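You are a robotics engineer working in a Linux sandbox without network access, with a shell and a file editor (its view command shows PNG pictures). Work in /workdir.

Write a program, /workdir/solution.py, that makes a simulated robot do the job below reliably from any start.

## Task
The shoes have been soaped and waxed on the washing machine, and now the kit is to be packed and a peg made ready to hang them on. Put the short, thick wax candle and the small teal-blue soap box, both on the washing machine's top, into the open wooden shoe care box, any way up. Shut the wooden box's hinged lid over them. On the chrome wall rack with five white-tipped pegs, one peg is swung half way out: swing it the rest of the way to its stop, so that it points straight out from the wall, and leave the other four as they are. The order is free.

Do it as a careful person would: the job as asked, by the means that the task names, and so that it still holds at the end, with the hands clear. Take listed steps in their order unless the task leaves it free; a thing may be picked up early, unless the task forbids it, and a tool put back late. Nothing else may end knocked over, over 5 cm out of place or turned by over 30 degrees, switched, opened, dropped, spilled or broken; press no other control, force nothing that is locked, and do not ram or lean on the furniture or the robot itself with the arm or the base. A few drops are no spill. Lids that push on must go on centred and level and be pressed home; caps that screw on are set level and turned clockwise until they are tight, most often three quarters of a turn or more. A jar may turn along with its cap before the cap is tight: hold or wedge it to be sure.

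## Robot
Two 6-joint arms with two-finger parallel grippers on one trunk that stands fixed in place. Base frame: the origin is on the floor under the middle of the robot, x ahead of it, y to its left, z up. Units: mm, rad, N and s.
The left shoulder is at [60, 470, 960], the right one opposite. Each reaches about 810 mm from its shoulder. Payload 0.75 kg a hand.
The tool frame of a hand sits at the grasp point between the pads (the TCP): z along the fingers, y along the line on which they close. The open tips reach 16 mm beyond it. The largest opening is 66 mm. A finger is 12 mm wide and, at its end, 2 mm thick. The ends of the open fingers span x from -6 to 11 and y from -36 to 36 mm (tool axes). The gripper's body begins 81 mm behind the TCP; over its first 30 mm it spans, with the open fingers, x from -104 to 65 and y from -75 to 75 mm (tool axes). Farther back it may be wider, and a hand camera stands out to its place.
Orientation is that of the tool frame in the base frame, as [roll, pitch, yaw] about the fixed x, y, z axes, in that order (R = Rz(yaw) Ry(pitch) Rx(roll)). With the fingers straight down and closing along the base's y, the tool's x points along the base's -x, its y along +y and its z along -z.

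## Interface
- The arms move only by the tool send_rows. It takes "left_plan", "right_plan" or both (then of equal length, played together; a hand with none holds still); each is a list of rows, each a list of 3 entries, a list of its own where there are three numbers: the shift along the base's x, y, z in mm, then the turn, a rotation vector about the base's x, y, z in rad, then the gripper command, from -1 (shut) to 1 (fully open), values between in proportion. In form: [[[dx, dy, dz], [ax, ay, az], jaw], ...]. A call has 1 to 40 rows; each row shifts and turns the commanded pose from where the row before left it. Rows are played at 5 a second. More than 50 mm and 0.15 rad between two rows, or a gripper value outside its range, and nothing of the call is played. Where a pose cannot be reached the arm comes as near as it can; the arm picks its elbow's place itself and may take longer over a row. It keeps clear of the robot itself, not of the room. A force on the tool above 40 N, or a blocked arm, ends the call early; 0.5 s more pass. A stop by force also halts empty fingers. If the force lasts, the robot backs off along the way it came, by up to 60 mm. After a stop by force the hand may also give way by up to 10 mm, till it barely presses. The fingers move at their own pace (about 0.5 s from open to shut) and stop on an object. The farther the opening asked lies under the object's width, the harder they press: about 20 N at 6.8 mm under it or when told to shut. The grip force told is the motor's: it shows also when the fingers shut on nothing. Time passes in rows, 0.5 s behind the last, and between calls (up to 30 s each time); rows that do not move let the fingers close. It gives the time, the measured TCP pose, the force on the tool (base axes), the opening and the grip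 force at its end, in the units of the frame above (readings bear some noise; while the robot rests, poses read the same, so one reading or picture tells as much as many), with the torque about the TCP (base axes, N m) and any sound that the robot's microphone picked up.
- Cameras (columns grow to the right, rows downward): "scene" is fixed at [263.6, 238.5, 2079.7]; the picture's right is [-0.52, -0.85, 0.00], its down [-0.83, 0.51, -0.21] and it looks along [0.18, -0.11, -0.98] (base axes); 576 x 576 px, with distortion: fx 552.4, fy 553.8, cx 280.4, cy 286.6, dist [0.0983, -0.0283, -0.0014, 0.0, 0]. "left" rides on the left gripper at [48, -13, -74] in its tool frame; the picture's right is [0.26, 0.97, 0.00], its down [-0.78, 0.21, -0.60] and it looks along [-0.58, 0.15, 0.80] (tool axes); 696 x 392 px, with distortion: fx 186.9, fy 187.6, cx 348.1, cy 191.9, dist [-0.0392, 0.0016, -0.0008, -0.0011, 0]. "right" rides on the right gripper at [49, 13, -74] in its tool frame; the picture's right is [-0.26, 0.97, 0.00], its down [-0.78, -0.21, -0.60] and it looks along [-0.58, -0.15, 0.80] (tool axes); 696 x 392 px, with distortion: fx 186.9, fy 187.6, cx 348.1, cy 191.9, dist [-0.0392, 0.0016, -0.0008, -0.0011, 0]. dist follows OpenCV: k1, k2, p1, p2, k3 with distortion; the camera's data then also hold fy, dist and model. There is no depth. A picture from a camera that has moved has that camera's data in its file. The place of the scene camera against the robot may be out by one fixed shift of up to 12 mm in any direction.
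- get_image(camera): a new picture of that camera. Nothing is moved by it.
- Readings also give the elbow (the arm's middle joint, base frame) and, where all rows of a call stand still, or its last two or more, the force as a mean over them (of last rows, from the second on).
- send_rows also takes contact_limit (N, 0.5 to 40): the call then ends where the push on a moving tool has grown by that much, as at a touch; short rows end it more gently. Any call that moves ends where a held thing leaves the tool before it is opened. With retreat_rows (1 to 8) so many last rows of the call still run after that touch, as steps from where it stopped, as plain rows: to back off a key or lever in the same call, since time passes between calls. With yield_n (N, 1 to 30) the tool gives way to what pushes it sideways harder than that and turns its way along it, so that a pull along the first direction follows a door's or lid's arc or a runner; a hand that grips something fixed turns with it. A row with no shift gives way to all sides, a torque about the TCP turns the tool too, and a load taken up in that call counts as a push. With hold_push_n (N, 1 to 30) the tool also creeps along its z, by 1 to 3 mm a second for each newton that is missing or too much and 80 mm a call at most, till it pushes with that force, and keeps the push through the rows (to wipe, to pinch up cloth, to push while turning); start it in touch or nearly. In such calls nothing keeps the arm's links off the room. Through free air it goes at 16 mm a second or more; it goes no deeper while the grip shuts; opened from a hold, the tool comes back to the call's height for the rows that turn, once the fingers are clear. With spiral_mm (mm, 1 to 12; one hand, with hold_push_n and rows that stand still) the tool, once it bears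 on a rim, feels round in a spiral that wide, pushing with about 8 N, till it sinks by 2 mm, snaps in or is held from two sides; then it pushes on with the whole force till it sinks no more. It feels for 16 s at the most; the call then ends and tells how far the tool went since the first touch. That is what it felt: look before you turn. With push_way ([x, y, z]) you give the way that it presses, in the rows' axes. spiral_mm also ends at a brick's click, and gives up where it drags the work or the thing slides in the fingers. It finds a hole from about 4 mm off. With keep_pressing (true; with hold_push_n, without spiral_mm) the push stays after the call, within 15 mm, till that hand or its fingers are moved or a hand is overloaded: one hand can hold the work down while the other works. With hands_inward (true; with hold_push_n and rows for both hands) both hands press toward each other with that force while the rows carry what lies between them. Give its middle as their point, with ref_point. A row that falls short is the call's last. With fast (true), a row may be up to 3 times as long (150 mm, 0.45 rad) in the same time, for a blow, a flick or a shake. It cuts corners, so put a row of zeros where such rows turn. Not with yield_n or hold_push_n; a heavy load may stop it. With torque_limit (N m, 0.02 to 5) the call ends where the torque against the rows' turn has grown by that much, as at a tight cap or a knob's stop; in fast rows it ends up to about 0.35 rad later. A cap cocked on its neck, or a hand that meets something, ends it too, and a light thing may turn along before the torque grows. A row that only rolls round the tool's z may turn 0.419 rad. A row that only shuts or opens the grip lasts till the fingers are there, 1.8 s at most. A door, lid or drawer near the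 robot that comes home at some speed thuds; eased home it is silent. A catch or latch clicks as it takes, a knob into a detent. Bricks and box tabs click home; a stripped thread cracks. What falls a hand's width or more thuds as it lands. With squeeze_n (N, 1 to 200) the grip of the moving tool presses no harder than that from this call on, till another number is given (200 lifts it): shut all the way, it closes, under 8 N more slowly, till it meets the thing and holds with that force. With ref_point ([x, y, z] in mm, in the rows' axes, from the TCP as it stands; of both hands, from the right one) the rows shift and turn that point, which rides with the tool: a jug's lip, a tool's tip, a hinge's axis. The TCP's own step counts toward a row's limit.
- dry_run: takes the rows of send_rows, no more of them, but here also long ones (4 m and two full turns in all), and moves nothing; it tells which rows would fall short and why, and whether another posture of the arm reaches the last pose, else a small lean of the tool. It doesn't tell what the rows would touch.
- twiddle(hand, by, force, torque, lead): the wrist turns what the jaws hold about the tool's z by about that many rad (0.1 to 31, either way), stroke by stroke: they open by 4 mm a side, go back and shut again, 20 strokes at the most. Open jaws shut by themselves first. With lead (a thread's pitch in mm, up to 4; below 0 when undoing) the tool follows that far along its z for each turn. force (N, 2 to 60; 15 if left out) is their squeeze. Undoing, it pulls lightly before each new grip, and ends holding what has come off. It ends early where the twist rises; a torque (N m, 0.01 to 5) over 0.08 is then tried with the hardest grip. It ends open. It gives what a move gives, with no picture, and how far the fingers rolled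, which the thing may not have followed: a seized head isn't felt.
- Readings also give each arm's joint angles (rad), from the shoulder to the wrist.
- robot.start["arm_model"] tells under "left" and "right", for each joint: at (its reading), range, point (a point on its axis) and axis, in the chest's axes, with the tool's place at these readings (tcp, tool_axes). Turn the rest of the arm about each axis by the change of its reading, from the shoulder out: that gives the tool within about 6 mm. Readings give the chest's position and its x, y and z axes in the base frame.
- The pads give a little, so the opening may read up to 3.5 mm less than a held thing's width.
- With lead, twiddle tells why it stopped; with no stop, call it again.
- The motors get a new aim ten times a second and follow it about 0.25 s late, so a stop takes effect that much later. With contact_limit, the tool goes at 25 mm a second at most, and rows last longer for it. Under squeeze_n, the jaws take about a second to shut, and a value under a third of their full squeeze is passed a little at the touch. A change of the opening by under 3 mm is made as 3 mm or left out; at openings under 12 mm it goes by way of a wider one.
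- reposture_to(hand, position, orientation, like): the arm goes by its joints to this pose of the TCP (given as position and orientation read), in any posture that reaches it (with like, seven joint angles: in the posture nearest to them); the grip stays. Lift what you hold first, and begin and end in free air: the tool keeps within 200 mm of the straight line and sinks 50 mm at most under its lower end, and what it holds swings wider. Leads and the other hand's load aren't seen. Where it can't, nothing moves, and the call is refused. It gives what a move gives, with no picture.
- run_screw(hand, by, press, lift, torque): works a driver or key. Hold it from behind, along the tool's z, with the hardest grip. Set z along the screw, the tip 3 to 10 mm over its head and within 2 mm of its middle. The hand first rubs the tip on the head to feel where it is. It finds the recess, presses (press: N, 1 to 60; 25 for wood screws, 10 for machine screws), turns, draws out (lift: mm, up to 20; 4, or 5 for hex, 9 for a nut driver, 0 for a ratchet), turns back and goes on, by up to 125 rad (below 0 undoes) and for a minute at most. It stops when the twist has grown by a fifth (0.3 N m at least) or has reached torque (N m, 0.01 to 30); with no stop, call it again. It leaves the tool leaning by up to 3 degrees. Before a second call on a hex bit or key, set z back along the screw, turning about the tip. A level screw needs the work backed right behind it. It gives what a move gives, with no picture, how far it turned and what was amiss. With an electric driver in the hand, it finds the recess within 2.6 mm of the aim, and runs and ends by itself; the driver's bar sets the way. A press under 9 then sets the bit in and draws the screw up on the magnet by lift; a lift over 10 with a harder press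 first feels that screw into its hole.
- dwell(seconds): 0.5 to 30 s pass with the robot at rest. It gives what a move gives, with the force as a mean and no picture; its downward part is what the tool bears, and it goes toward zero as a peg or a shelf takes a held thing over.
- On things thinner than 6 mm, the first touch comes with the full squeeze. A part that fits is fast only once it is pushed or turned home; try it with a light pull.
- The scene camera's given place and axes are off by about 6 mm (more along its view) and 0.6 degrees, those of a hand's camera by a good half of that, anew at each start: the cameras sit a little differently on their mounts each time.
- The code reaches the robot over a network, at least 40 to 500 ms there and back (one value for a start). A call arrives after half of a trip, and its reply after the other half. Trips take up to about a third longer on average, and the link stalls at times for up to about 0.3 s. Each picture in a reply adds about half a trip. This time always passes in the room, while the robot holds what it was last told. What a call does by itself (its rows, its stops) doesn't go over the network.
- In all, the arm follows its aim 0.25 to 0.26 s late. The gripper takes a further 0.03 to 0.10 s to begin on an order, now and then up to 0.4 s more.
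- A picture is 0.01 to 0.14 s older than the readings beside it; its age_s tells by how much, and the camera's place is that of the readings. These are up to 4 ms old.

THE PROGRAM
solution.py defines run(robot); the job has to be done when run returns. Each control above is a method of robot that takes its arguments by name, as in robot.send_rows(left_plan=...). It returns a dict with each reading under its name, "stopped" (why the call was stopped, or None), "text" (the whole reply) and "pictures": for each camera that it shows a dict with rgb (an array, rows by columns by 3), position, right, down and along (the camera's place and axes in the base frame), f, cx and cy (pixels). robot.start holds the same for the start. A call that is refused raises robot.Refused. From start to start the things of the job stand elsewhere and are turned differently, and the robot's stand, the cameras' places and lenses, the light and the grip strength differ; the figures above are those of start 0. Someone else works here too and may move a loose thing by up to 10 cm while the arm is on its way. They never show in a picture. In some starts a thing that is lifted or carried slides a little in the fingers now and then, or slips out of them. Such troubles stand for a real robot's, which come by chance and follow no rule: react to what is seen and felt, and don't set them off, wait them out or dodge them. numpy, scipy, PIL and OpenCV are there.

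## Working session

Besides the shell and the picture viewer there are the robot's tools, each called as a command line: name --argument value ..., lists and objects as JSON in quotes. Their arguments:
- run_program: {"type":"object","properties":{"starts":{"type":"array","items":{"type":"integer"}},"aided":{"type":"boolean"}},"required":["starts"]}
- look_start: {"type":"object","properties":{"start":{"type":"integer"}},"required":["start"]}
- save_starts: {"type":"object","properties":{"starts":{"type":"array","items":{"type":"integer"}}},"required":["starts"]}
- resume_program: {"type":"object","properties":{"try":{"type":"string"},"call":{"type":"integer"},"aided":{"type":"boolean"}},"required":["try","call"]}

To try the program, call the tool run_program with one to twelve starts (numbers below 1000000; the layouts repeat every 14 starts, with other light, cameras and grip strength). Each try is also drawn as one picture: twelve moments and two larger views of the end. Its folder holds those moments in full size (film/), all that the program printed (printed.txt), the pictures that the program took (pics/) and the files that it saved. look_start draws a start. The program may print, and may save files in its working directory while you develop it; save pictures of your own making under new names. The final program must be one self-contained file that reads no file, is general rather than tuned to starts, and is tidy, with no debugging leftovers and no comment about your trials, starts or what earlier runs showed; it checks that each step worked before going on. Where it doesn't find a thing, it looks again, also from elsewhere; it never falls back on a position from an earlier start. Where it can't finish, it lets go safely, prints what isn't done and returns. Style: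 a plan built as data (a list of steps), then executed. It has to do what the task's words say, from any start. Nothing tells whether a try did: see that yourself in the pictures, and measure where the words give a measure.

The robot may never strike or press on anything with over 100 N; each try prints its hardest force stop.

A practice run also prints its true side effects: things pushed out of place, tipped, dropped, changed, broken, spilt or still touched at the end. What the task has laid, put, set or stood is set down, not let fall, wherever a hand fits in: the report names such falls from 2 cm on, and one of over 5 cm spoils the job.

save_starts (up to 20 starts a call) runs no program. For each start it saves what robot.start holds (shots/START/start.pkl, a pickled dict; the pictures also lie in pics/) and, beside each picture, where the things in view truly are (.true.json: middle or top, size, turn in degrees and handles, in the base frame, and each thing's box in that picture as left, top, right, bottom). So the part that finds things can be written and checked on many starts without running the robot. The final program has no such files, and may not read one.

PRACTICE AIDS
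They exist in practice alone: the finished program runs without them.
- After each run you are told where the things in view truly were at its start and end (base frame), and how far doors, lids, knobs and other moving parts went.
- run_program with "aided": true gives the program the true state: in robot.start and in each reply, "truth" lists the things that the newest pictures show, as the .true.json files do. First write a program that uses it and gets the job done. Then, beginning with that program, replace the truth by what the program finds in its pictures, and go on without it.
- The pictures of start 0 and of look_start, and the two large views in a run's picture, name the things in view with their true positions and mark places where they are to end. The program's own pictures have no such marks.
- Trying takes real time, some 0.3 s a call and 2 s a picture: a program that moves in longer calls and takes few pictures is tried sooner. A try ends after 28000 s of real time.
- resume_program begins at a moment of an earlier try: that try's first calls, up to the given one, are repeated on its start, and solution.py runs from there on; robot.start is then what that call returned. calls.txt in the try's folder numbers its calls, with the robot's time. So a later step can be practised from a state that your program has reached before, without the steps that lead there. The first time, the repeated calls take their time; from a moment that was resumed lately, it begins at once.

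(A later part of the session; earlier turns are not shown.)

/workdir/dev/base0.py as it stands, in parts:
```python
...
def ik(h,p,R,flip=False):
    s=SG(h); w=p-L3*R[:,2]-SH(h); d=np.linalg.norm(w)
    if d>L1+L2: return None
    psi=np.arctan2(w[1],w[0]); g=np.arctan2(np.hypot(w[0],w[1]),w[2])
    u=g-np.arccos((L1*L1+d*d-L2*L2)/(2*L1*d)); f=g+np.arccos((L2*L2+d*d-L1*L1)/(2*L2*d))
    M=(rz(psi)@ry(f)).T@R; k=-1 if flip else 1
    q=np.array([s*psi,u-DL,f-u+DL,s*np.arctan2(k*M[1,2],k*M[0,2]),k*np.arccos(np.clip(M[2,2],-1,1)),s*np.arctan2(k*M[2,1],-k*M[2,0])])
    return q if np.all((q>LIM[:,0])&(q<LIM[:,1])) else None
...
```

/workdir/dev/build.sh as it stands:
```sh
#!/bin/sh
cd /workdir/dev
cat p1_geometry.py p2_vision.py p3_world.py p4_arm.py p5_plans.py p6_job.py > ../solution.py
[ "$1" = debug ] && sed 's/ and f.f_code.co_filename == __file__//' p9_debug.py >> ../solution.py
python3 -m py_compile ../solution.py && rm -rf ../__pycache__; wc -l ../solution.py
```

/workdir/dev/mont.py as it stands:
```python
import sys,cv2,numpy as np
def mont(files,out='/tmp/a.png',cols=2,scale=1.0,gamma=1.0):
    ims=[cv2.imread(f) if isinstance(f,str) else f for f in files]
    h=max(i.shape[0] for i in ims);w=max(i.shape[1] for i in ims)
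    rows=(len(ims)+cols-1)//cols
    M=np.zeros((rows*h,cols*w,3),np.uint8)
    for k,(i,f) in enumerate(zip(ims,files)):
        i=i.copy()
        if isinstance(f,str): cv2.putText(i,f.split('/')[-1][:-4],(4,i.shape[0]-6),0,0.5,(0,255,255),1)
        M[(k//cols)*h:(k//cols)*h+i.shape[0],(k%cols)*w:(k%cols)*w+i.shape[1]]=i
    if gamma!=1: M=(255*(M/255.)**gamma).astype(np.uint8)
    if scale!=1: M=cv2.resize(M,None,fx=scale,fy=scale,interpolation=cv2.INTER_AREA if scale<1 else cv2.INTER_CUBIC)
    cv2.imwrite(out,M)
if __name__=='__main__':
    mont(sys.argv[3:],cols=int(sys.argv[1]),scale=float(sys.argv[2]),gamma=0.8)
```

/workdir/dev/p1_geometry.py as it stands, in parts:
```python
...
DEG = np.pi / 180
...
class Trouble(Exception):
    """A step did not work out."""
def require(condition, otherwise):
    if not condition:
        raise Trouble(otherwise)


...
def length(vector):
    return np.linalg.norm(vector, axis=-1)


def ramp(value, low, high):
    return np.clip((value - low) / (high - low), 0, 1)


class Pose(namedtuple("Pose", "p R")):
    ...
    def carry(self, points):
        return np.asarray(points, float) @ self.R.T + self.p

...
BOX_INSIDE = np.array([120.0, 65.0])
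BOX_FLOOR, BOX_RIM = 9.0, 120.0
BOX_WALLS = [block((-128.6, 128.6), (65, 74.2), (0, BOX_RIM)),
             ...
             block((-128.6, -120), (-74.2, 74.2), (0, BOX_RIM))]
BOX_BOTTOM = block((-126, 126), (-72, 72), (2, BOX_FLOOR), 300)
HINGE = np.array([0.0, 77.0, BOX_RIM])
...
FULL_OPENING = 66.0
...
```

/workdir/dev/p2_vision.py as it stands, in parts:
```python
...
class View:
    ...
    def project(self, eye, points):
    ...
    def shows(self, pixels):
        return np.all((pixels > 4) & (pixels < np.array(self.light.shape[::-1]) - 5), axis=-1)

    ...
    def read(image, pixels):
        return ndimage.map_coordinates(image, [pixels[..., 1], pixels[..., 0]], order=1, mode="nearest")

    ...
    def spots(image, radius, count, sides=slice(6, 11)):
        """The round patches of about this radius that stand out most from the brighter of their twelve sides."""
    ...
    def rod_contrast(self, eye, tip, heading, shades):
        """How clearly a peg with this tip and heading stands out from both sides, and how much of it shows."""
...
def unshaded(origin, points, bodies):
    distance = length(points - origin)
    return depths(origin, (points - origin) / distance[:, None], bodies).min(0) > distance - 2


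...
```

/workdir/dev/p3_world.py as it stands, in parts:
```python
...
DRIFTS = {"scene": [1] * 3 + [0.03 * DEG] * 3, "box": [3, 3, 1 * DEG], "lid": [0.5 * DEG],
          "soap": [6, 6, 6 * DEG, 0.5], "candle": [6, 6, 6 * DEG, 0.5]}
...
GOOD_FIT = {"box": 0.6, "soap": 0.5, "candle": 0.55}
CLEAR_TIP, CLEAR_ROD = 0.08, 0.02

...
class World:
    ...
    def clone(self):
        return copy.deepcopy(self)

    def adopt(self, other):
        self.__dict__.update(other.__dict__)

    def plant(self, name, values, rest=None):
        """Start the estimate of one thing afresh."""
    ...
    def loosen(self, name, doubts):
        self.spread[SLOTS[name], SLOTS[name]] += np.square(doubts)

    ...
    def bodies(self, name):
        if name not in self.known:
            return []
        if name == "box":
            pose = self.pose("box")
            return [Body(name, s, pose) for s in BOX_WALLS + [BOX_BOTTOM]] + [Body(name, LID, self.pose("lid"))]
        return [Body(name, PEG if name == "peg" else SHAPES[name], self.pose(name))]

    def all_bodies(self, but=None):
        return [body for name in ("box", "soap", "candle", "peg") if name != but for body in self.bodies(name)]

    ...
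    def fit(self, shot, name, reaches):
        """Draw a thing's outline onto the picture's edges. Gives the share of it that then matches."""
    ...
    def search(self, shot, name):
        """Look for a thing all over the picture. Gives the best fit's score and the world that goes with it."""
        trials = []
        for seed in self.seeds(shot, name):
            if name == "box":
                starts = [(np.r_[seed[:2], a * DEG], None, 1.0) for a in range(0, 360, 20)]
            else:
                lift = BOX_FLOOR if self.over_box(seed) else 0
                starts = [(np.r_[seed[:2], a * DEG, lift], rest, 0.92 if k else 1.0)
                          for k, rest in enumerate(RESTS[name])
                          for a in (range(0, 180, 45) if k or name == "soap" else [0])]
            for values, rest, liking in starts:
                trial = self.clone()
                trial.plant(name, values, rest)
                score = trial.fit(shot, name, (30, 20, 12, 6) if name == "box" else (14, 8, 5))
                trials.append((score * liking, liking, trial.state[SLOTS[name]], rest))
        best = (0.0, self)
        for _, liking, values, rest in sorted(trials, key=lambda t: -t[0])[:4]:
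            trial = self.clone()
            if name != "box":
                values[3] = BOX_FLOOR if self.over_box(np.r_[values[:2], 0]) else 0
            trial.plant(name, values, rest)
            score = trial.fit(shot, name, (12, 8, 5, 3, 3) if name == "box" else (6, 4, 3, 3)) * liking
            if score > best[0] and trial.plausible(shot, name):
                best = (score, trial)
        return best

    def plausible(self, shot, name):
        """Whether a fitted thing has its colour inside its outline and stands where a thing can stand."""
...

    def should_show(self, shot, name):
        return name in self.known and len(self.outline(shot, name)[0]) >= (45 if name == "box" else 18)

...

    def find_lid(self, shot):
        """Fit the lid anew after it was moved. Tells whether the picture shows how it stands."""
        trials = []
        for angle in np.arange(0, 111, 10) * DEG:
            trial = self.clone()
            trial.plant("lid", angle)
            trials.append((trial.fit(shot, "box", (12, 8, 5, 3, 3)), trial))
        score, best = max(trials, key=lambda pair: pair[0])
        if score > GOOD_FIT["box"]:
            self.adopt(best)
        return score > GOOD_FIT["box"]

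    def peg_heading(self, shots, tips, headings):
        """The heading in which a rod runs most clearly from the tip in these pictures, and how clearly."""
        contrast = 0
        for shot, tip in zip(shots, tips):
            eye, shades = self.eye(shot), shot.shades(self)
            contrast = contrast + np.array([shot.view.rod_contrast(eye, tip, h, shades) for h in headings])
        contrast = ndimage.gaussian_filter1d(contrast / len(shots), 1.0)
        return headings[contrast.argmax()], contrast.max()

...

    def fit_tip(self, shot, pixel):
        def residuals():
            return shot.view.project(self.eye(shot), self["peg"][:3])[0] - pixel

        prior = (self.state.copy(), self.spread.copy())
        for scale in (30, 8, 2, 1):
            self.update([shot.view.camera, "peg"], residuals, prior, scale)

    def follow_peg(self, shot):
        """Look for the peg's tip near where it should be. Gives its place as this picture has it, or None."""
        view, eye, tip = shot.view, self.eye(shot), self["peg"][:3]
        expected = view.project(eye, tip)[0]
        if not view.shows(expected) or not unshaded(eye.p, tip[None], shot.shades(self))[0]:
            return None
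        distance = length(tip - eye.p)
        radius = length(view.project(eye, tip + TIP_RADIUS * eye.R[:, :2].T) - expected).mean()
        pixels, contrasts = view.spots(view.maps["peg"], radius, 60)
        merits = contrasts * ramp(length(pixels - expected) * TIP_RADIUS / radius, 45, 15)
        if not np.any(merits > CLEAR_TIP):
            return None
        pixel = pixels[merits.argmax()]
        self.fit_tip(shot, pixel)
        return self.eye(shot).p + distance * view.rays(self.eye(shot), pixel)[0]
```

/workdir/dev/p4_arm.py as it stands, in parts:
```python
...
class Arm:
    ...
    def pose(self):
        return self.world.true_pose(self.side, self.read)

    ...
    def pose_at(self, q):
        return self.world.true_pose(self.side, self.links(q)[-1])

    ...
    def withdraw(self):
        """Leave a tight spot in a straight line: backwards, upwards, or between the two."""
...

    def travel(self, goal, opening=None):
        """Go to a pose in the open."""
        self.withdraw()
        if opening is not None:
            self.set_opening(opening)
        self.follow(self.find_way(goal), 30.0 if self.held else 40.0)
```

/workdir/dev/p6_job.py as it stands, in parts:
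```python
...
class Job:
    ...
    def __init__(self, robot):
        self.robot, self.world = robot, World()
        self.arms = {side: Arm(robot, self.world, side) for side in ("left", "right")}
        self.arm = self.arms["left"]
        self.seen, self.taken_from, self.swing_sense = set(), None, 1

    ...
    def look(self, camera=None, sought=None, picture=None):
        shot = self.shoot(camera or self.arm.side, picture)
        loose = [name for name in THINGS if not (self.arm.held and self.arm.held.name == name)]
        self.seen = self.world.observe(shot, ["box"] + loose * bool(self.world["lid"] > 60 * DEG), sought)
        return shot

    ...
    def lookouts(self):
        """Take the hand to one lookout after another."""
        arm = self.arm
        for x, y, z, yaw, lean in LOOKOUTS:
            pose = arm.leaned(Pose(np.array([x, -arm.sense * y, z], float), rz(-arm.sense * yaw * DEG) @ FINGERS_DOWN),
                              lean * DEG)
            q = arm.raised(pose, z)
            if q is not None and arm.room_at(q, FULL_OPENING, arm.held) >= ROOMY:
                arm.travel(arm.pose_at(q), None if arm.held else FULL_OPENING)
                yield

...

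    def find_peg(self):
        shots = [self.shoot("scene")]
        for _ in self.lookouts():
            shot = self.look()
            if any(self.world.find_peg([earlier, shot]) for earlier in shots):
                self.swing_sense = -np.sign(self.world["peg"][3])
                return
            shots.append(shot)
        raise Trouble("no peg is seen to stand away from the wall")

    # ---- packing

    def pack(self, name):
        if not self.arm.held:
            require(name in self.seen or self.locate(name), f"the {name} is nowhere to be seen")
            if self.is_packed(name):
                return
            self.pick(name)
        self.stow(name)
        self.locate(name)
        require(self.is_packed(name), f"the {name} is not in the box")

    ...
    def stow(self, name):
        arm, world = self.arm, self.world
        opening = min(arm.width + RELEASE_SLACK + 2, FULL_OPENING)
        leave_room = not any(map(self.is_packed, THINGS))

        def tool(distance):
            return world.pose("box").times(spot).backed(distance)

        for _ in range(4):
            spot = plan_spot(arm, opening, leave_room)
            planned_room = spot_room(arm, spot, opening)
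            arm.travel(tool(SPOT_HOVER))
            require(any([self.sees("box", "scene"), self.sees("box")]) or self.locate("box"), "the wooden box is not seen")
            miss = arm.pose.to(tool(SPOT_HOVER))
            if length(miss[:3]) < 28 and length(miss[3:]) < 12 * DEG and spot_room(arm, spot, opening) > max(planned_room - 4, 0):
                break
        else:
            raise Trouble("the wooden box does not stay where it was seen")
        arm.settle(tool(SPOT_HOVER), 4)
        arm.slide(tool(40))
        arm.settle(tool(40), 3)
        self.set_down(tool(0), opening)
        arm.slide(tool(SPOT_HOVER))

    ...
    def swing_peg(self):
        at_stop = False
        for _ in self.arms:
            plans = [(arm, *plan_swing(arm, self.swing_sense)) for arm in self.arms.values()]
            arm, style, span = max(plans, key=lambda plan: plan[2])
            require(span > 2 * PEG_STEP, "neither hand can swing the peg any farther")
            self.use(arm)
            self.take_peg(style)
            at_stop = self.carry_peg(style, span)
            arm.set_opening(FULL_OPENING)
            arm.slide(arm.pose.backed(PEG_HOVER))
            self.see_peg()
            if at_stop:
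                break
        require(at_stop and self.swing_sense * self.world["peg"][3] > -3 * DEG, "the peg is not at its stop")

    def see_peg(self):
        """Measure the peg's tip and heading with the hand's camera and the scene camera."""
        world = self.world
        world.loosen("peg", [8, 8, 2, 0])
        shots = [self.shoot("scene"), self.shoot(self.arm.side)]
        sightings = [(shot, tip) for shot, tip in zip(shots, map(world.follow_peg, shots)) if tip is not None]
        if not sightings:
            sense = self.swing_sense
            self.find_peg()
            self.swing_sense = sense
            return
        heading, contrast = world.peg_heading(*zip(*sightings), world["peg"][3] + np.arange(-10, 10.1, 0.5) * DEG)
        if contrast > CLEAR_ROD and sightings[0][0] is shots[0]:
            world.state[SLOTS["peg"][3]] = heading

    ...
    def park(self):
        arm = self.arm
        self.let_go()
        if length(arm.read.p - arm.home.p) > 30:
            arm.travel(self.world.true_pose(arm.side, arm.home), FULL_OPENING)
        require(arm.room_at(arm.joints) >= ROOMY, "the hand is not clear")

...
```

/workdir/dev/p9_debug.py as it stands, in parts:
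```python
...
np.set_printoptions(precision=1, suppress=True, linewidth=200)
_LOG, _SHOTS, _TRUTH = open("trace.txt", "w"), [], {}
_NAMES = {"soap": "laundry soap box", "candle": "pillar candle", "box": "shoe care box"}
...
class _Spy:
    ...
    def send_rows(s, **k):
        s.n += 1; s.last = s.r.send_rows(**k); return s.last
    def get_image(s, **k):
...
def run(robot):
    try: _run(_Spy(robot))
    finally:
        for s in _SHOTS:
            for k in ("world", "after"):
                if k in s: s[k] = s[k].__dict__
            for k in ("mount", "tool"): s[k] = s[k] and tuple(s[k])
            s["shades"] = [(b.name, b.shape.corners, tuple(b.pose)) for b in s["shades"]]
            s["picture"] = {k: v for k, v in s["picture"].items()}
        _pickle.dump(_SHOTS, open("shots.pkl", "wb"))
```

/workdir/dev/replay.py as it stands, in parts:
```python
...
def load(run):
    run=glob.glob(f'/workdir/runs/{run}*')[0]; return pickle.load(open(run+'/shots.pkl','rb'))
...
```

```bash
cd /workdir/dev; python3 - <<'E'
s=open('p3_world.py').read()
old=s[s.index("    def should_show("):s.index("    def find_lid(")]
s=s.replace(old,'''    def share_shown(self, shot, name):
        """How much of a thing would be in the picture and not behind something else."""
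        if name not in self.known:
            return 0.0
        eye, points = self.eye(shot), np.vstack([b.pose.carry(b.shape.edge[::3]) for b in self.bodies(name)])
        return np.mean(shot.view.shows(shot.view.project(eye, points))
                       & unshaded(eye.p, points, self.all_bodies(but=name) + shot.shades(self)))

    def observe(self, shot, names, sought=None):
        """Take in a picture. Gives the names of the things that it showed."""
        for name, drift in DRIFTS.items():
            self.loosen(name, drift)
        seen = set()
        for name in names:
            if name != "box" and "box" not in self.known:
                break
            share, score, best = self.share_shown(shot, name), 0.0, self
            if share > (0.1 if name == "box" else 0.35):
                best = self.clone()
                wide = (24, 16, 10) if name == "box" else (14, 9)
                score = best.fit(shot, name, wide + (6, 4, 3, 3)) * best.plausible(shot, name)
            if score < GOOD_FIT[name] + 0.1 and (share > 0.6 or name == sought or name not in self.known):
                other_score, other = self.search(shot, name)
                if other_score > max(score, GOOD_FIT[name]) + 0.08:
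                    score, best = other_score, other
            if score > GOOD_FIT[name]:
                self.adopt(best)
                seen.add(name)
        return seen

''')
s=s.replace("if score > best[0] and trial.plausible(shot, name):","if score > best[0] and trial.plausible(shot, name) and trial.share_shown(shot, name) > 0.5:")
old=s[s.index("    def peg_heading("):s.index("    def fit_tip(")]
s=s.replace(old,'''    def peg_heading(self, sightings, headings):
        """The heading in which a rod runs most clearly from the tip as each picture has it, and how clearly."""
        contrasts = []
        for shot, tip in sightings:
            eye, shades = self.eye(shot), shot.shades(self)
            contrasts.append([shot.view.rod_contrast(eye, tip, heading, shades) for heading in headings])
        best = ndimage.gaussian_filter1d(np.sum(contrasts, axis=0), 1.0).argmax()
        return headings[best], np.max(contrasts, axis=0)[best]

    def find_peg(self, shots):
        """Look for a white tip that three pictures agree on, at the end of a rod that stands away from the wall."""
        bundles = []
        for shot in shots:
            pixels, contrasts = map(np.concatenate, zip(*(shot.view.tips(radius, 14) for radius in (2.8, 4.2))))
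            if len(pixels):
                bundles.append((shot, self.eye(shot).p, shot.view.rays(self.eye(shot), pixels), contrasts))
        tips = []
        for (_, a, rays_a, _), (_, b, rays_b, _) in itertools.combinations(bundles, 2):
            for ray_a, ray_b in itertools.product(rays_a, rays_b):
                far_a, far_b = np.linalg.lstsq(np.c_[ray_a, -ray_b], b - a, rcond=None)[0]
                one, other = a + far_a * ray_a, b + far_b * ray_b
                if (min(far_a, far_b) > 80 and ray_a @ ray_b < 0.9 and length(one - other) < 22
                        and 150 < one[2] - self["top"] < 600 and 300 < one[0] < 800
                        and all(length(one - tip) > 12 for tip in tips)):
                    tips.append((one + other) / 2)
        best = (0.0, None, None)
        for tip in tips:
            sightings, support = [], 0.0
            for shot, origin, rays, contrasts in bundles:
                nearest = origin + rays * (rays @ (tip - origin))[:, None]
                merits = contrasts * ramp(length(nearest - tip), 22, 6)
                if merits.max() > CLEAR_TIP / 2:
                    sightings.append((shot, nearest[merits.argmax()]))
                    support += merits.max()
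            if len(sightings) >= 3:
                heading, contrast = self.peg_heading(sightings, np.arange(-76, 77, 1.0) * DEG)
                if contrast > CLEAR_ROD and abs(heading) < 70 * DEG and support * contrast > best[0]:
                    best = (support * contrast, np.r_[tip, heading], sightings)
        if best[0]:
            self.plant("peg", best[1])
            for shot, pixel in [(shot, shot.view.project(self.eye(shot), tip)[0]) for shot, tip in best[2]]:
                self.fit_tip(shot, pixel)
        return best[0] > 0

''')
s=s.replace('''view.spots(view.maps["peg"], radius, 60)''','''view.tips(0.8 * radius, 60)''')
s=s.replace("CLEAR_TIP, CLEAR_ROD = 0.08, 0.02","CLEAR_TIP, CLEAR_ROD = 0.08, 0.06")
open('p3_world.py','w').write(s)

s=open('p1_geometry.py').read()
s=s.replace("BOX_FLOOR, BOX_RIM = 9.0, 120.0","BOX_FLOOR, BOX_RIM = 6.0, 120.0").replace("(-72, 72), (2, BOX_FLOOR), 300)","(-72, 72), (1, BOX_FLOOR), 300)")
open('p1_geometry.py','w').write(s)

s=open('p4_arm.py').read()
s=s.replace('''    def travel(self, goal, opening=None):
        """Go to a pose in the open."""
        self.withdraw()
        if opening is not None:
''','''    def travel(self, goal, opening=FULL_OPENING):
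        """Go to a pose in the open; an empty hand comes with this opening."""
        self.withdraw()
        if not self.held:
''')
open('p4_arm.py','w').write(s)

s=open('p6_job.py').read()
s=s.replace("arm.travel(arm.pose_at(q), None if arm.held else FULL_OPENING)","arm.travel(arm.pose_at(q))").replace(", FULL_OPENING)\n        self.see_peg()",")\n        self.see_peg()").replace("arm.home), FULL_OPENING)","arm.home))")
old=s[s.index("    def find_peg("):s.index("    # ---- packing")]
s=s.replace(old,'''    def find_peg(self):
        shots = [self.look("scene"), self.look()]
        for _ in self.lookouts():
            shots.append(self.look())
            if self.world.find_peg(shots[:1] + shots[1:][-3:]):
                self.swing_sense = self.swing_sense or -np.sign(self.world["peg"][3])
                return
        raise Trouble("no peg is seen to stand away from the wall")

''')
s=s.replace("set(), None, 1","set(), None, None")
s=s.replace('''            sense = self.swing_sense
            self.find_peg()
            self.swing_sense = sense
            return
        heading, contrast = world.peg_heading(*zip(*sightings), ''','''            self.find_peg()
            return
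        heading, contrast = world.peg_heading(sightings, ''')
s=s.replace('''        at_stop = False
        for _ in self.arms:''','''        require(not self.arm.held, "the hand is not free")
        at_stop = False
        for _ in self.arms:''')
s=s.replace('''    def pack(self, name):
        if not self.arm.held:''','''    def pack(self, name):
        require(not self.arm.held or self.arm.held.name == name, "the hand is not free")
        if not self.arm.held:''')
open('p6_job.py','w').write(s)
s=open('p9_debug.py').read()
s=s.replace("s.n += 1; s.last = s.r.send_rows(**k); return s.last","s.n += 1; s.last = s.r.send_rows(**k); _MOVES.append((s.n, k, {a: b for a, b in s.last.items() if a not in ('pictures', 'truth')})); return s.last")
s=s.replace('_LOG, _SHOTS, _TRUTH = open("trace.txt", "w"), [], {}','_LOG, _SHOTS, _TRUTH, _MOVES = open("trace.txt", "w"), [], {}, []')
s=s.replace('''        _pickle.dump(_SHOTS,''','''        _pickle.dump(({a: b for a, b in robot.start.items() if a not in ("pictures", "truth")}, _MOVES), open("moves.pkl", "wb"))
        _pickle.dump(_SHOTS,''')
open('p9_debug.py','w').write(s)
E
./build.sh debug
```

```text
1476 ../solution.py
```

run_program --starts '[9]' --aided true

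```text
start 9: the program ran to its end; ended at 144 s after 92 calls; force stops 1, the hardest at 40 N; side effects: none; picture: runs/006_start9/film.png
truly, at the start (base frame, mm): pillar candle middle [319.0, 322.0, 875.0], turned 22.0 degrees; shoe care box middle [420.0, 186.0, 910.0], turned -180.0 degrees; laundry soap box middle [430.0, 362.0, 880.0], turned -155.0 degrees; shoe care box lid middle [420.0, 91.0, 1046.0], turned to 100.0 degrees (shut 0.0, open 100.0); second towel arm middle [704.0, 56.0, 1165.0], turned to 45.0 degrees (shut 0.0, open 95.0); floor rag middle [420.0, 549.0, 862.0], its own corners [[423.0, 576.0, 853.0], [490.0, 458.0, 853.0], [287.0, 563.0, 855.0], [466.0, 669.0, 856.0]], 55% lying open; spark button middle [640.0, -440.0, 1230.0], slid to -0.0 (shut 0.0, open 3.0); water heater knob middle [630.0, -310.0, 1230.0], turned to 0.0 degrees (shut 0.0, open 130.0); washing machine program dial middle [256.0, 435.0, 776.0], turned to 0.0 degrees (shut 0.0, open 315.0); washing machine soap drawer middle [347.0, 616.0, 770.0], slid to 0.0 (shut 0.0, open 200.0)
truly, at the end (base frame, mm): shoe care box middle [420.0, 186.0, 910.0], turned 180.0 degrees; shoe care box lid middle [420.0, 187.0, 974.0], turned to -0.0 degrees (shut 0.0, open 100.0); second towel arm middle [661.0, -63.0, 1165.0], turned to 95.0 degrees (shut 0.0, open 95.0); floor rag middle [420.0, 549.0, 862.0], its own corners [[423.0, 576.0, 853.0], [490.0, 458.0, 853.0], [287.0, 563.0, 855.0], [466.0, 669.0, 856.0]], 55% lying open; spark button middle [640.0, -440.0, 1230.0], slid to -0.0 (shut 0.0, open 3.0); water heater knob middle [630.0, -310.0, 1230.0], turned to 0.0 degrees (shut 0.0, open 130.0); washing machine program dial middle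 [256.0, 435.0, 776.0], turned to 0.0 degrees (shut 0.0, open 315.0); washing machine soap drawer middle [347.0, 616.0, 770.0], slid to 0.0 (shut 0.0, open 200.0)
truly, parts that move: shoe care box lid turns from 0 (shut) to 100 (open) degrees: 100 at the start, -0 to 100 on the way, -0 at the end; second towel arm turns from 0 (shut) to 95 (open) degrees: 45 at the start, 44.7 to 95 on the way, 95 at the end; spark button slides from 0 (shut) to 3 (open) mm: -0 at the start, -0 to -0 on the way, -0 at the end; water heater knob turns from 0 (shut) to 130 (open) degrees: 0 at the start, 0 to 0 on the way, 0 at the end; washing machine program dial turns from 0 (shut) to 315 (open) degrees: 0 at the start, 0 to 0 on the way, 0 at the end; washing machine soap drawer slides from 0 (shut) to 200 (open) mm: 0 at the start, 0 to 0 on the way, 0 at the end; lowest towel arm turns from 0 (shut) to 95 (open) degrees: 0 at the start, 0 to 0 on the way, 0 at the end; middle towel arm turns from 0 (shut) to 95 (open) degrees: 0 at the start, 0 to 0 on the way, 0 at the end
Trouble: the soap is no longer under the hand.
  at call 11
All done.
```

```bash
cd /workdir; sed -n '5,19p;52,200p' runs/006_start9/trace.txt | cut -c1-175 | sed 's/  */ /g'
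```

```text
4 t5 l travel<lookouts 8 [ 323. 350. 1205.] lag [ 3.4 0.1 -9.5] [0.7 2. 0.4] F [ 3. -0. -5.] w 66.0 
5 LOOK left top848 lid100 box+0.96[-3.4 0.1] soap+0.86[0.2 1.2] candle-0.00[-2.5 2.1] cpu3
6 t7 l travel<lookouts 6 [ 301. 255. 1239.] lag [ 0.9 -4.4 -0.4] [ 0.8 -0.5 0.5] F [ 8. -6. 12.] w 66.0 
7 LOOK left top848 lid100 box+0.94[-1.8 -0.3] soap+0.89[-0.2 -0.4] candle-0.00[-2.1 1.7] cpu3
8 t11 l travel<pick 11 [430. 364. 985.] lag [-3.6 1.2 8. ] [ 0.6 -1.6 -0.3] F [ 0. -1. 7.] w 66.0 
9 LOOK left top849 lid100 box-0.56[-2.4 -0.4] soap+0.95[-3.3 -0. ] candle-0.00[-2.3 1.6] cpu4
10 t13 l pick<pack 5 [429. 364. 942.] lag [-1. 0.5 3.8] [ 0.1 -0.6 -0.1] F [ 2. -1. 7.] w 66.0 
11 LOOK left top850 lid100 box-0.80[-2.5 -0.5] soap+0.90[-3.8 -0.1] candle-0.00[-2.3 1.4] cpu4
TROUBLE in pack ('soap',)
12 t15 l withdraw<recover 4 [426. 365. 954.] lag [ -3.3 1.8 -16.6] [0.8 2.3 0.1] F [ 1. -1. -10.] w 66.0 
13 LOOK left top850 lid100 box-0.80[-2.5 -0.5] soap+0.89[-3.7 -0.1] candle-0.00[-2.3 1.4] cpu4
14 t17 l travel<pick 7 [428. 348. 974.] lag [-2. 0.2 5.8] [ 0.5 -1.1 0.6] F [-18. -0. -3.] w 66.0 
15 LOOK left top850 lid100 box-0.32[-2.4 -0.5] soap+0.94[-2.4 0.1] candle-0.46[-2.3 1.4] cpu5
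16 t18 l settle<pick 2 [431. 349. 968.] lag [0.2 0.9 0.5] [-0.2 0.1 0.1] F [-18. 1. -4.] w 66.0 
17 t20 l pick<pack 5 [420. 338. 936.] lag [4.3 2.5 3.4] [-0.3 -0.1 0.2] F [5. 1. 5.] w 66.0 
50 t68 l settle<pick 1 [316. 332. 925.] lag [-1.2 0.4 -1.2] [ 0.4 0. -0.5] F [-10. 6. -4.] w 65.6 
51 t70 l pick<pack 6 [320. 324. 891.] lag [ 2.6 -0.5 3.6] [0. 0. 0.1] F [ 1. -1. 7.] w 65.6 
52 t71 l settle<pick 1 [318. 324. 887.] lag [ 0.8 -0.2 0.1] [-0. 0. 0.1] F [2. 1. 7.] w 65.6 
53 t73 l set_opening<pick 2 [317. 324. 887.] lag [ 0. -0.6 -0.3] [0.1 0. 0. ] F [-2. 3. 6.] w 42.4 
54 t75 l pick<pack 8 [313. 338. 953.] lag [ -3.7 -1. -13.5] [ 0.9 1.9 -0.4] F [ 2. -2. -11.] w 42.4 
55 t81 l travel<stow 11 [ 403. 192. 1040.] lag [1. 0. 0.3] [-0.2 -0.4 -0.4] F [-15. 14. -9.] w 42.4 
56 LOOK scene top850 lid100 box+0.86[-1.4 -0.7] soap-0.83[-1.5 -1.5] cpu13
57 LOOK left top850 lid100 box+0.88[-2.8 -2. ] soap+0.57[-2.1 0. ] cpu13
58 t83 l stow<pack 8 [400. 201. 941.] lag [-0.6 -1.7 0.4] [ 0.1 0.1 -0.4] F [ 5. -4. 4.] w 42.4 
59 t85 l set_down<stow 7 [400. 208. 906.] lag [-0.1 -0.4 5.4] [-0.5 -0.5 -0. ] F [ 1. -2. 5.] w 42.4 
60 t87 l set_opening<set_down 2 [400. 208. 906.] lag [-0.2 -0.3 4.9] [-0.6 -0.5 -0. ] F [-3. 2. -1.] w 55.6 
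61 t90 l stow<pack 9 [ 403. 192. 1028.] lag [ 3.3 1.2 -11.5] [1.1 0.6 0.3] F [-4. 4. -9.] w 55.6 
62 LOOK left top850 lid100 box+0.89[-3.4 -2.6] soap+0.63[-2.8 1.8] candle+0.81[-1.5 -2.7] cpu13
63 t91 l set_opening<travel 2 [ 403. 191. 1030.] lag [ 0.8 -0.8 -4.2] [0.4 0.3 0.1] F [-4. 4. -7.] w 0.0 
64 t97 l travel<shut_lid 23 [ 355. 9. 1116.] lag [1.1 0.5 4.1] [0.6 2.2 0.4] F [-15. 23. -16.] w 0.0 
65 t102 l shut_lid<_attempt2 23 [ 357. 233. 1005.] lag [-2.2 -0.1 10.2] [-0.3 0.7 -0.4] F [-0. -1. 7.] w 0.0 
66 t104 l shut_lid<_attempt2 8 [358. 233. 994.] lag [-0.9 -0.4 -0.4] [-0.5 0.4 -0.3] F [-4. 2. 8.] w 0.0 heard: thud
67 t106 l shut_lid<_attempt2 6 [ 355. 235. 1045.] lag [ 2.1 -2.5 -18.6] [1.6 2.1 0.1] F [ 1. -2. -9.] w 0.0 
68 t108 l set_opening<shut_lid 2 [ 355. 235. 1046.] lag [ 1. -1.5 -9. ] [0.7 1. 0. ] F [-3. 2. -3.] w 66.0 
69 t110 l travel<lookouts 8 [ 324. 349. 1211.] lag [ 4.3 -1.1 -3.9] [ 0.2 1. -0.3] F [ 1. -3. -9.] w 66.0 
 find_lid (True, np.float64(0.2))
71 t114 l travel<take_peg 17 [ 465. 197. 1178.] lag [-2.1 4.4 8.9] [-0.4 -0.1 -1.3] F [-1. 0. 3.] w 66.0 
 follow_peg [ 560. 190.9 1169.5]
 follow_peg [ 560.4 191.5 1169.7]
 see_peg (array([ 560.2, 191.5, 1169.7]), np.float64(-44.5), 45.0)
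74 t116 l take_peg<swing_peg 5 [ 518. 182. 1167.] lag [-3.1 -0.1 -2.6] [ 0.7 0.6 -1.1] F [-12. 7. -3.] w 66.0 
75 t118 l settle<take_peg 2 [ 522. 182. 1170.] lag [ 0.8 -0.4 0.5] [ 0.1 0.1 -0.4] F [-10. 10. -2.] w 66.0 
 follow_peg [ 556.4 186.7 1177.2]
77 t119 l take_peg<swing_peg 5 [ 576. 172. 1169.] lag [ 0.8 -0.2 -0.6] [-0.1 0.1 0.3] F [-14. 8. -4.] w 66.0 
78 t120 l set_opening<take_peg 2 [ 578. 172. 1166.] lag [ 2.4 0.4 -4.1] [0.1 0.2 0.3] F [-10. 5. -0.] w 9.6 
79 t125 l carry_peg<g 19 [ 485. -26. 1165.] lag [ 4.1 2.6 -5.1] [ 0.4 -0.1 0.7] F [-12. 18. -0.] w 9.6 
80 t126 l carry_peg<g 3 [ 484. -35. 1165.] lag [ 4.2 2.7 -5.3] [ 0.5 -0.2 0.8] F [-12. 18. -0.] w 9.6 
81 t127 l carry_peg<g 3 [ 484. -43. 1165.] lag [ 4.1 2.5 -5.2] [ 0.8 -0. 0.9] F [-13. 19. -0.] w 9.6 
82 t128 l carry_peg<g 3 [ 484. -52. 1165.] lag [ 4.3 2.2 -5.2] [ 0.8 -0.1 0.9] F [-13. 20. 0.] w 9.6 
83 t130 l carry_peg<g 3 [ 484. -61. 1165.] lag [ 4.3 2.5 -5.2] [ 0.6 -0.1 0.8] F [-12. 19. 1.] w 9.6 
84 t131 l carry_peg<g 3 [ 484. -69. 1164.] lag [ 4.5 2.2 -5.6] [ 0.9 -0.1 0.9] F [-11. 20. 0.] w 9.6 
85 t132 l carry_peg<g 3 [ 485. -78. 1165.] lag [ 4.5 2.3 -5.4] [0.9 0. 0.7] F [-12. 19. 0.] w 9.6 
86 t133 l carry_peg<g 3 [ 486. -84. 1164.] lag [ 4.7 4.6 -5.8] [ 1.1 -0.2 1. ] F [-2. 1. 0.] w 9.6 stopped in row 3 (left hand): the force on the tool passed its limit at
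87 t134 l carry_peg<g 3 [ 485. -84. 1164.] lag [ 4.7 2.7 -5.7] [ 0.9 -0.2 0.9] F [ 1. -5. 1.] w 9.6 stops so far: 1, the hardest at 40 N
 carry_peg (True, array([ 461.1, -85.3, 1169.9]), np.float64(5.2))
88 t136 l set_opening<swing_peg 2 [ 486. -84. 1164.] lag [ 4.8 2.8 -6.3] [ 1.1 -0. 0.9] F [-4. 8. -3.] w 66.0 stops so far: 1, the hardest at 40 N
89 t138 l swing_peg<_attempt2 8 [ 395. -29. 1156.] lag [ 2.5 -5. -8.8] [ 1.1 0.5 -0. ] F [ 10. -18. 1.] w 66.0 stops so far: 1, the hardest at 40 N
 follow_peg [ 459.6 -81.3 1168.7]
 follow_peg None
 see_peg (array([ 459.7, -81.5, 1169.5]), np.float64(4.7), 95.0)
92 t144 l travel<park 22 [ 302. 477. 1172.] lag [ 1.5 6.6 13.9] [2.4 1.5 1.1] F [ 4. -1. -4.] w 66.0 stops so far: 1, the hardest at 40 N
```

```bash
cd /workdir/dev; python3 replay.py 006 8 11 12 13
```

```text
(no output)
```

View /tmp/a.png

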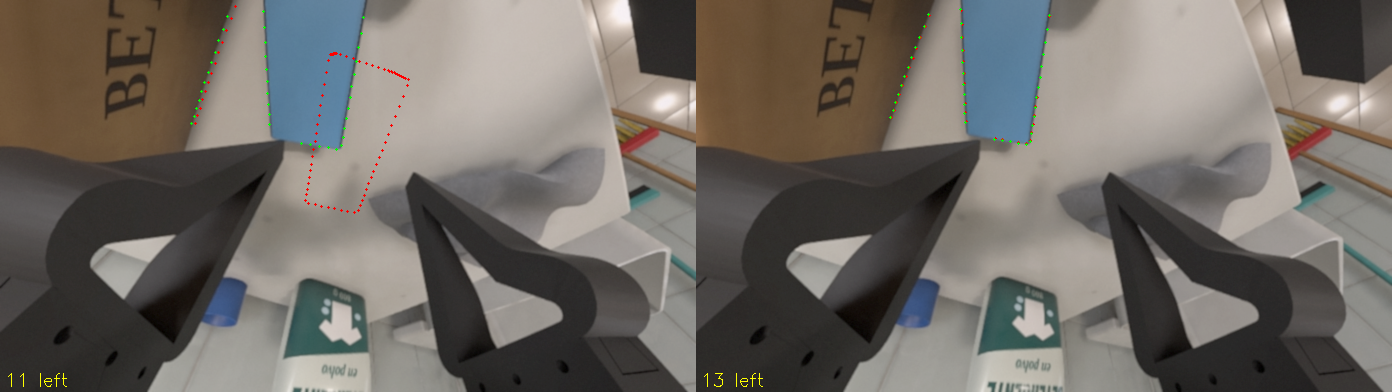

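```bash
cd /workdir/dev; python3 replay.py 006 73 76 91 70; cat > lagfit.py <<'E'
import pickle,sys,glob,numpy as np
from base0 import fk,ik,Rot
np.set_printoptions(precision=1,suppress=True,linewidth=200)
def data(run,width):
    st,M=pickle.load(open(glob.glob(f'/workdir/runs/{run}*')[0]+'/moves.pkl','rb')); h='left'
    p=np.array(st[h+'_position']); R=Rot.from_euler('xyz',st[h+'_orientation']).as_matrix(); q=ik(h,p,R); b=np.zeros(6); out=[]
    for n,k,r in M:
        if h+'_plan' not in k: continue
        if r['stopped'] or 'hold_push_n' in k: break
        for d,w,_ in k[h+'_plan']:
            p=p+d; R=Rot.from_rotvec(w).as_matrix()@R; q1=ik(h,p,R)
            if q1 is None: return out
            b=np.clip(b+(q1-q)/width,-1,1); q=q1
        out.append((n,q,b.copy(),np.delete(r[h+'_joint angles'],2)-q))
    return out
if __name__=='__main__':
  for run in sys.argv[1:]:
    for width in(0.005,0.01,0.02):
        D=data(run,width); B=np.array([d[2] for d in D]); E=1000*np.array([d[3] for d in D]); s=''
        for j in range(6):
            A=np.c_[B[:,j],np.ones(len(B))]; c=np.linalg.lstsq(A,E[:,j],rcond=None)[0]; s+=f' | f{-c[0]:.1f} m{c[1]:.1f} sd{E[:,j].std():.1f}>{(E[:,j]-A@c).std():.1f}'
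        print(run,width,len(D),s)
E
python3 lagfit.py 006
```

```text
006 0.005 42  | f1.5 m6.4 sd4.8>4.5 | f10.0 m11.4 sd16.9>14.5 | f4.9 m-0.8 sd10.7>9.6 | f2.2 m-8.5 sd7.0>6.8 | f4.3 m7.3 sd11.7>11.0 | f2.3 m9.0 sd7.9>7.6
006 0.01 42  | f1.5 m6.5 sd4.8>4.5 | f14.8 m13.1 sd16.9>11.7 | f4.9 m-0.8 sd10.7>9.6 | f1.7 m-8.7 sd7.0>6.9 | f4.4 m7.1 sd11.7>11.0 | f1.1 m9.2 sd7.9>7.9
006 0.02 42  | f1.6 m6.6 sd4.8>4.6 | f16.0 m14.0 sd16.9>10.3 | f4.9 m-0.7 sd10.7>9.7 | f0.9 m-8.8 sd7.0>7.0 | f4.4 m6.9 sd11.7>11.0 | f-0.1 m9.2 sd7.9>7.9
```

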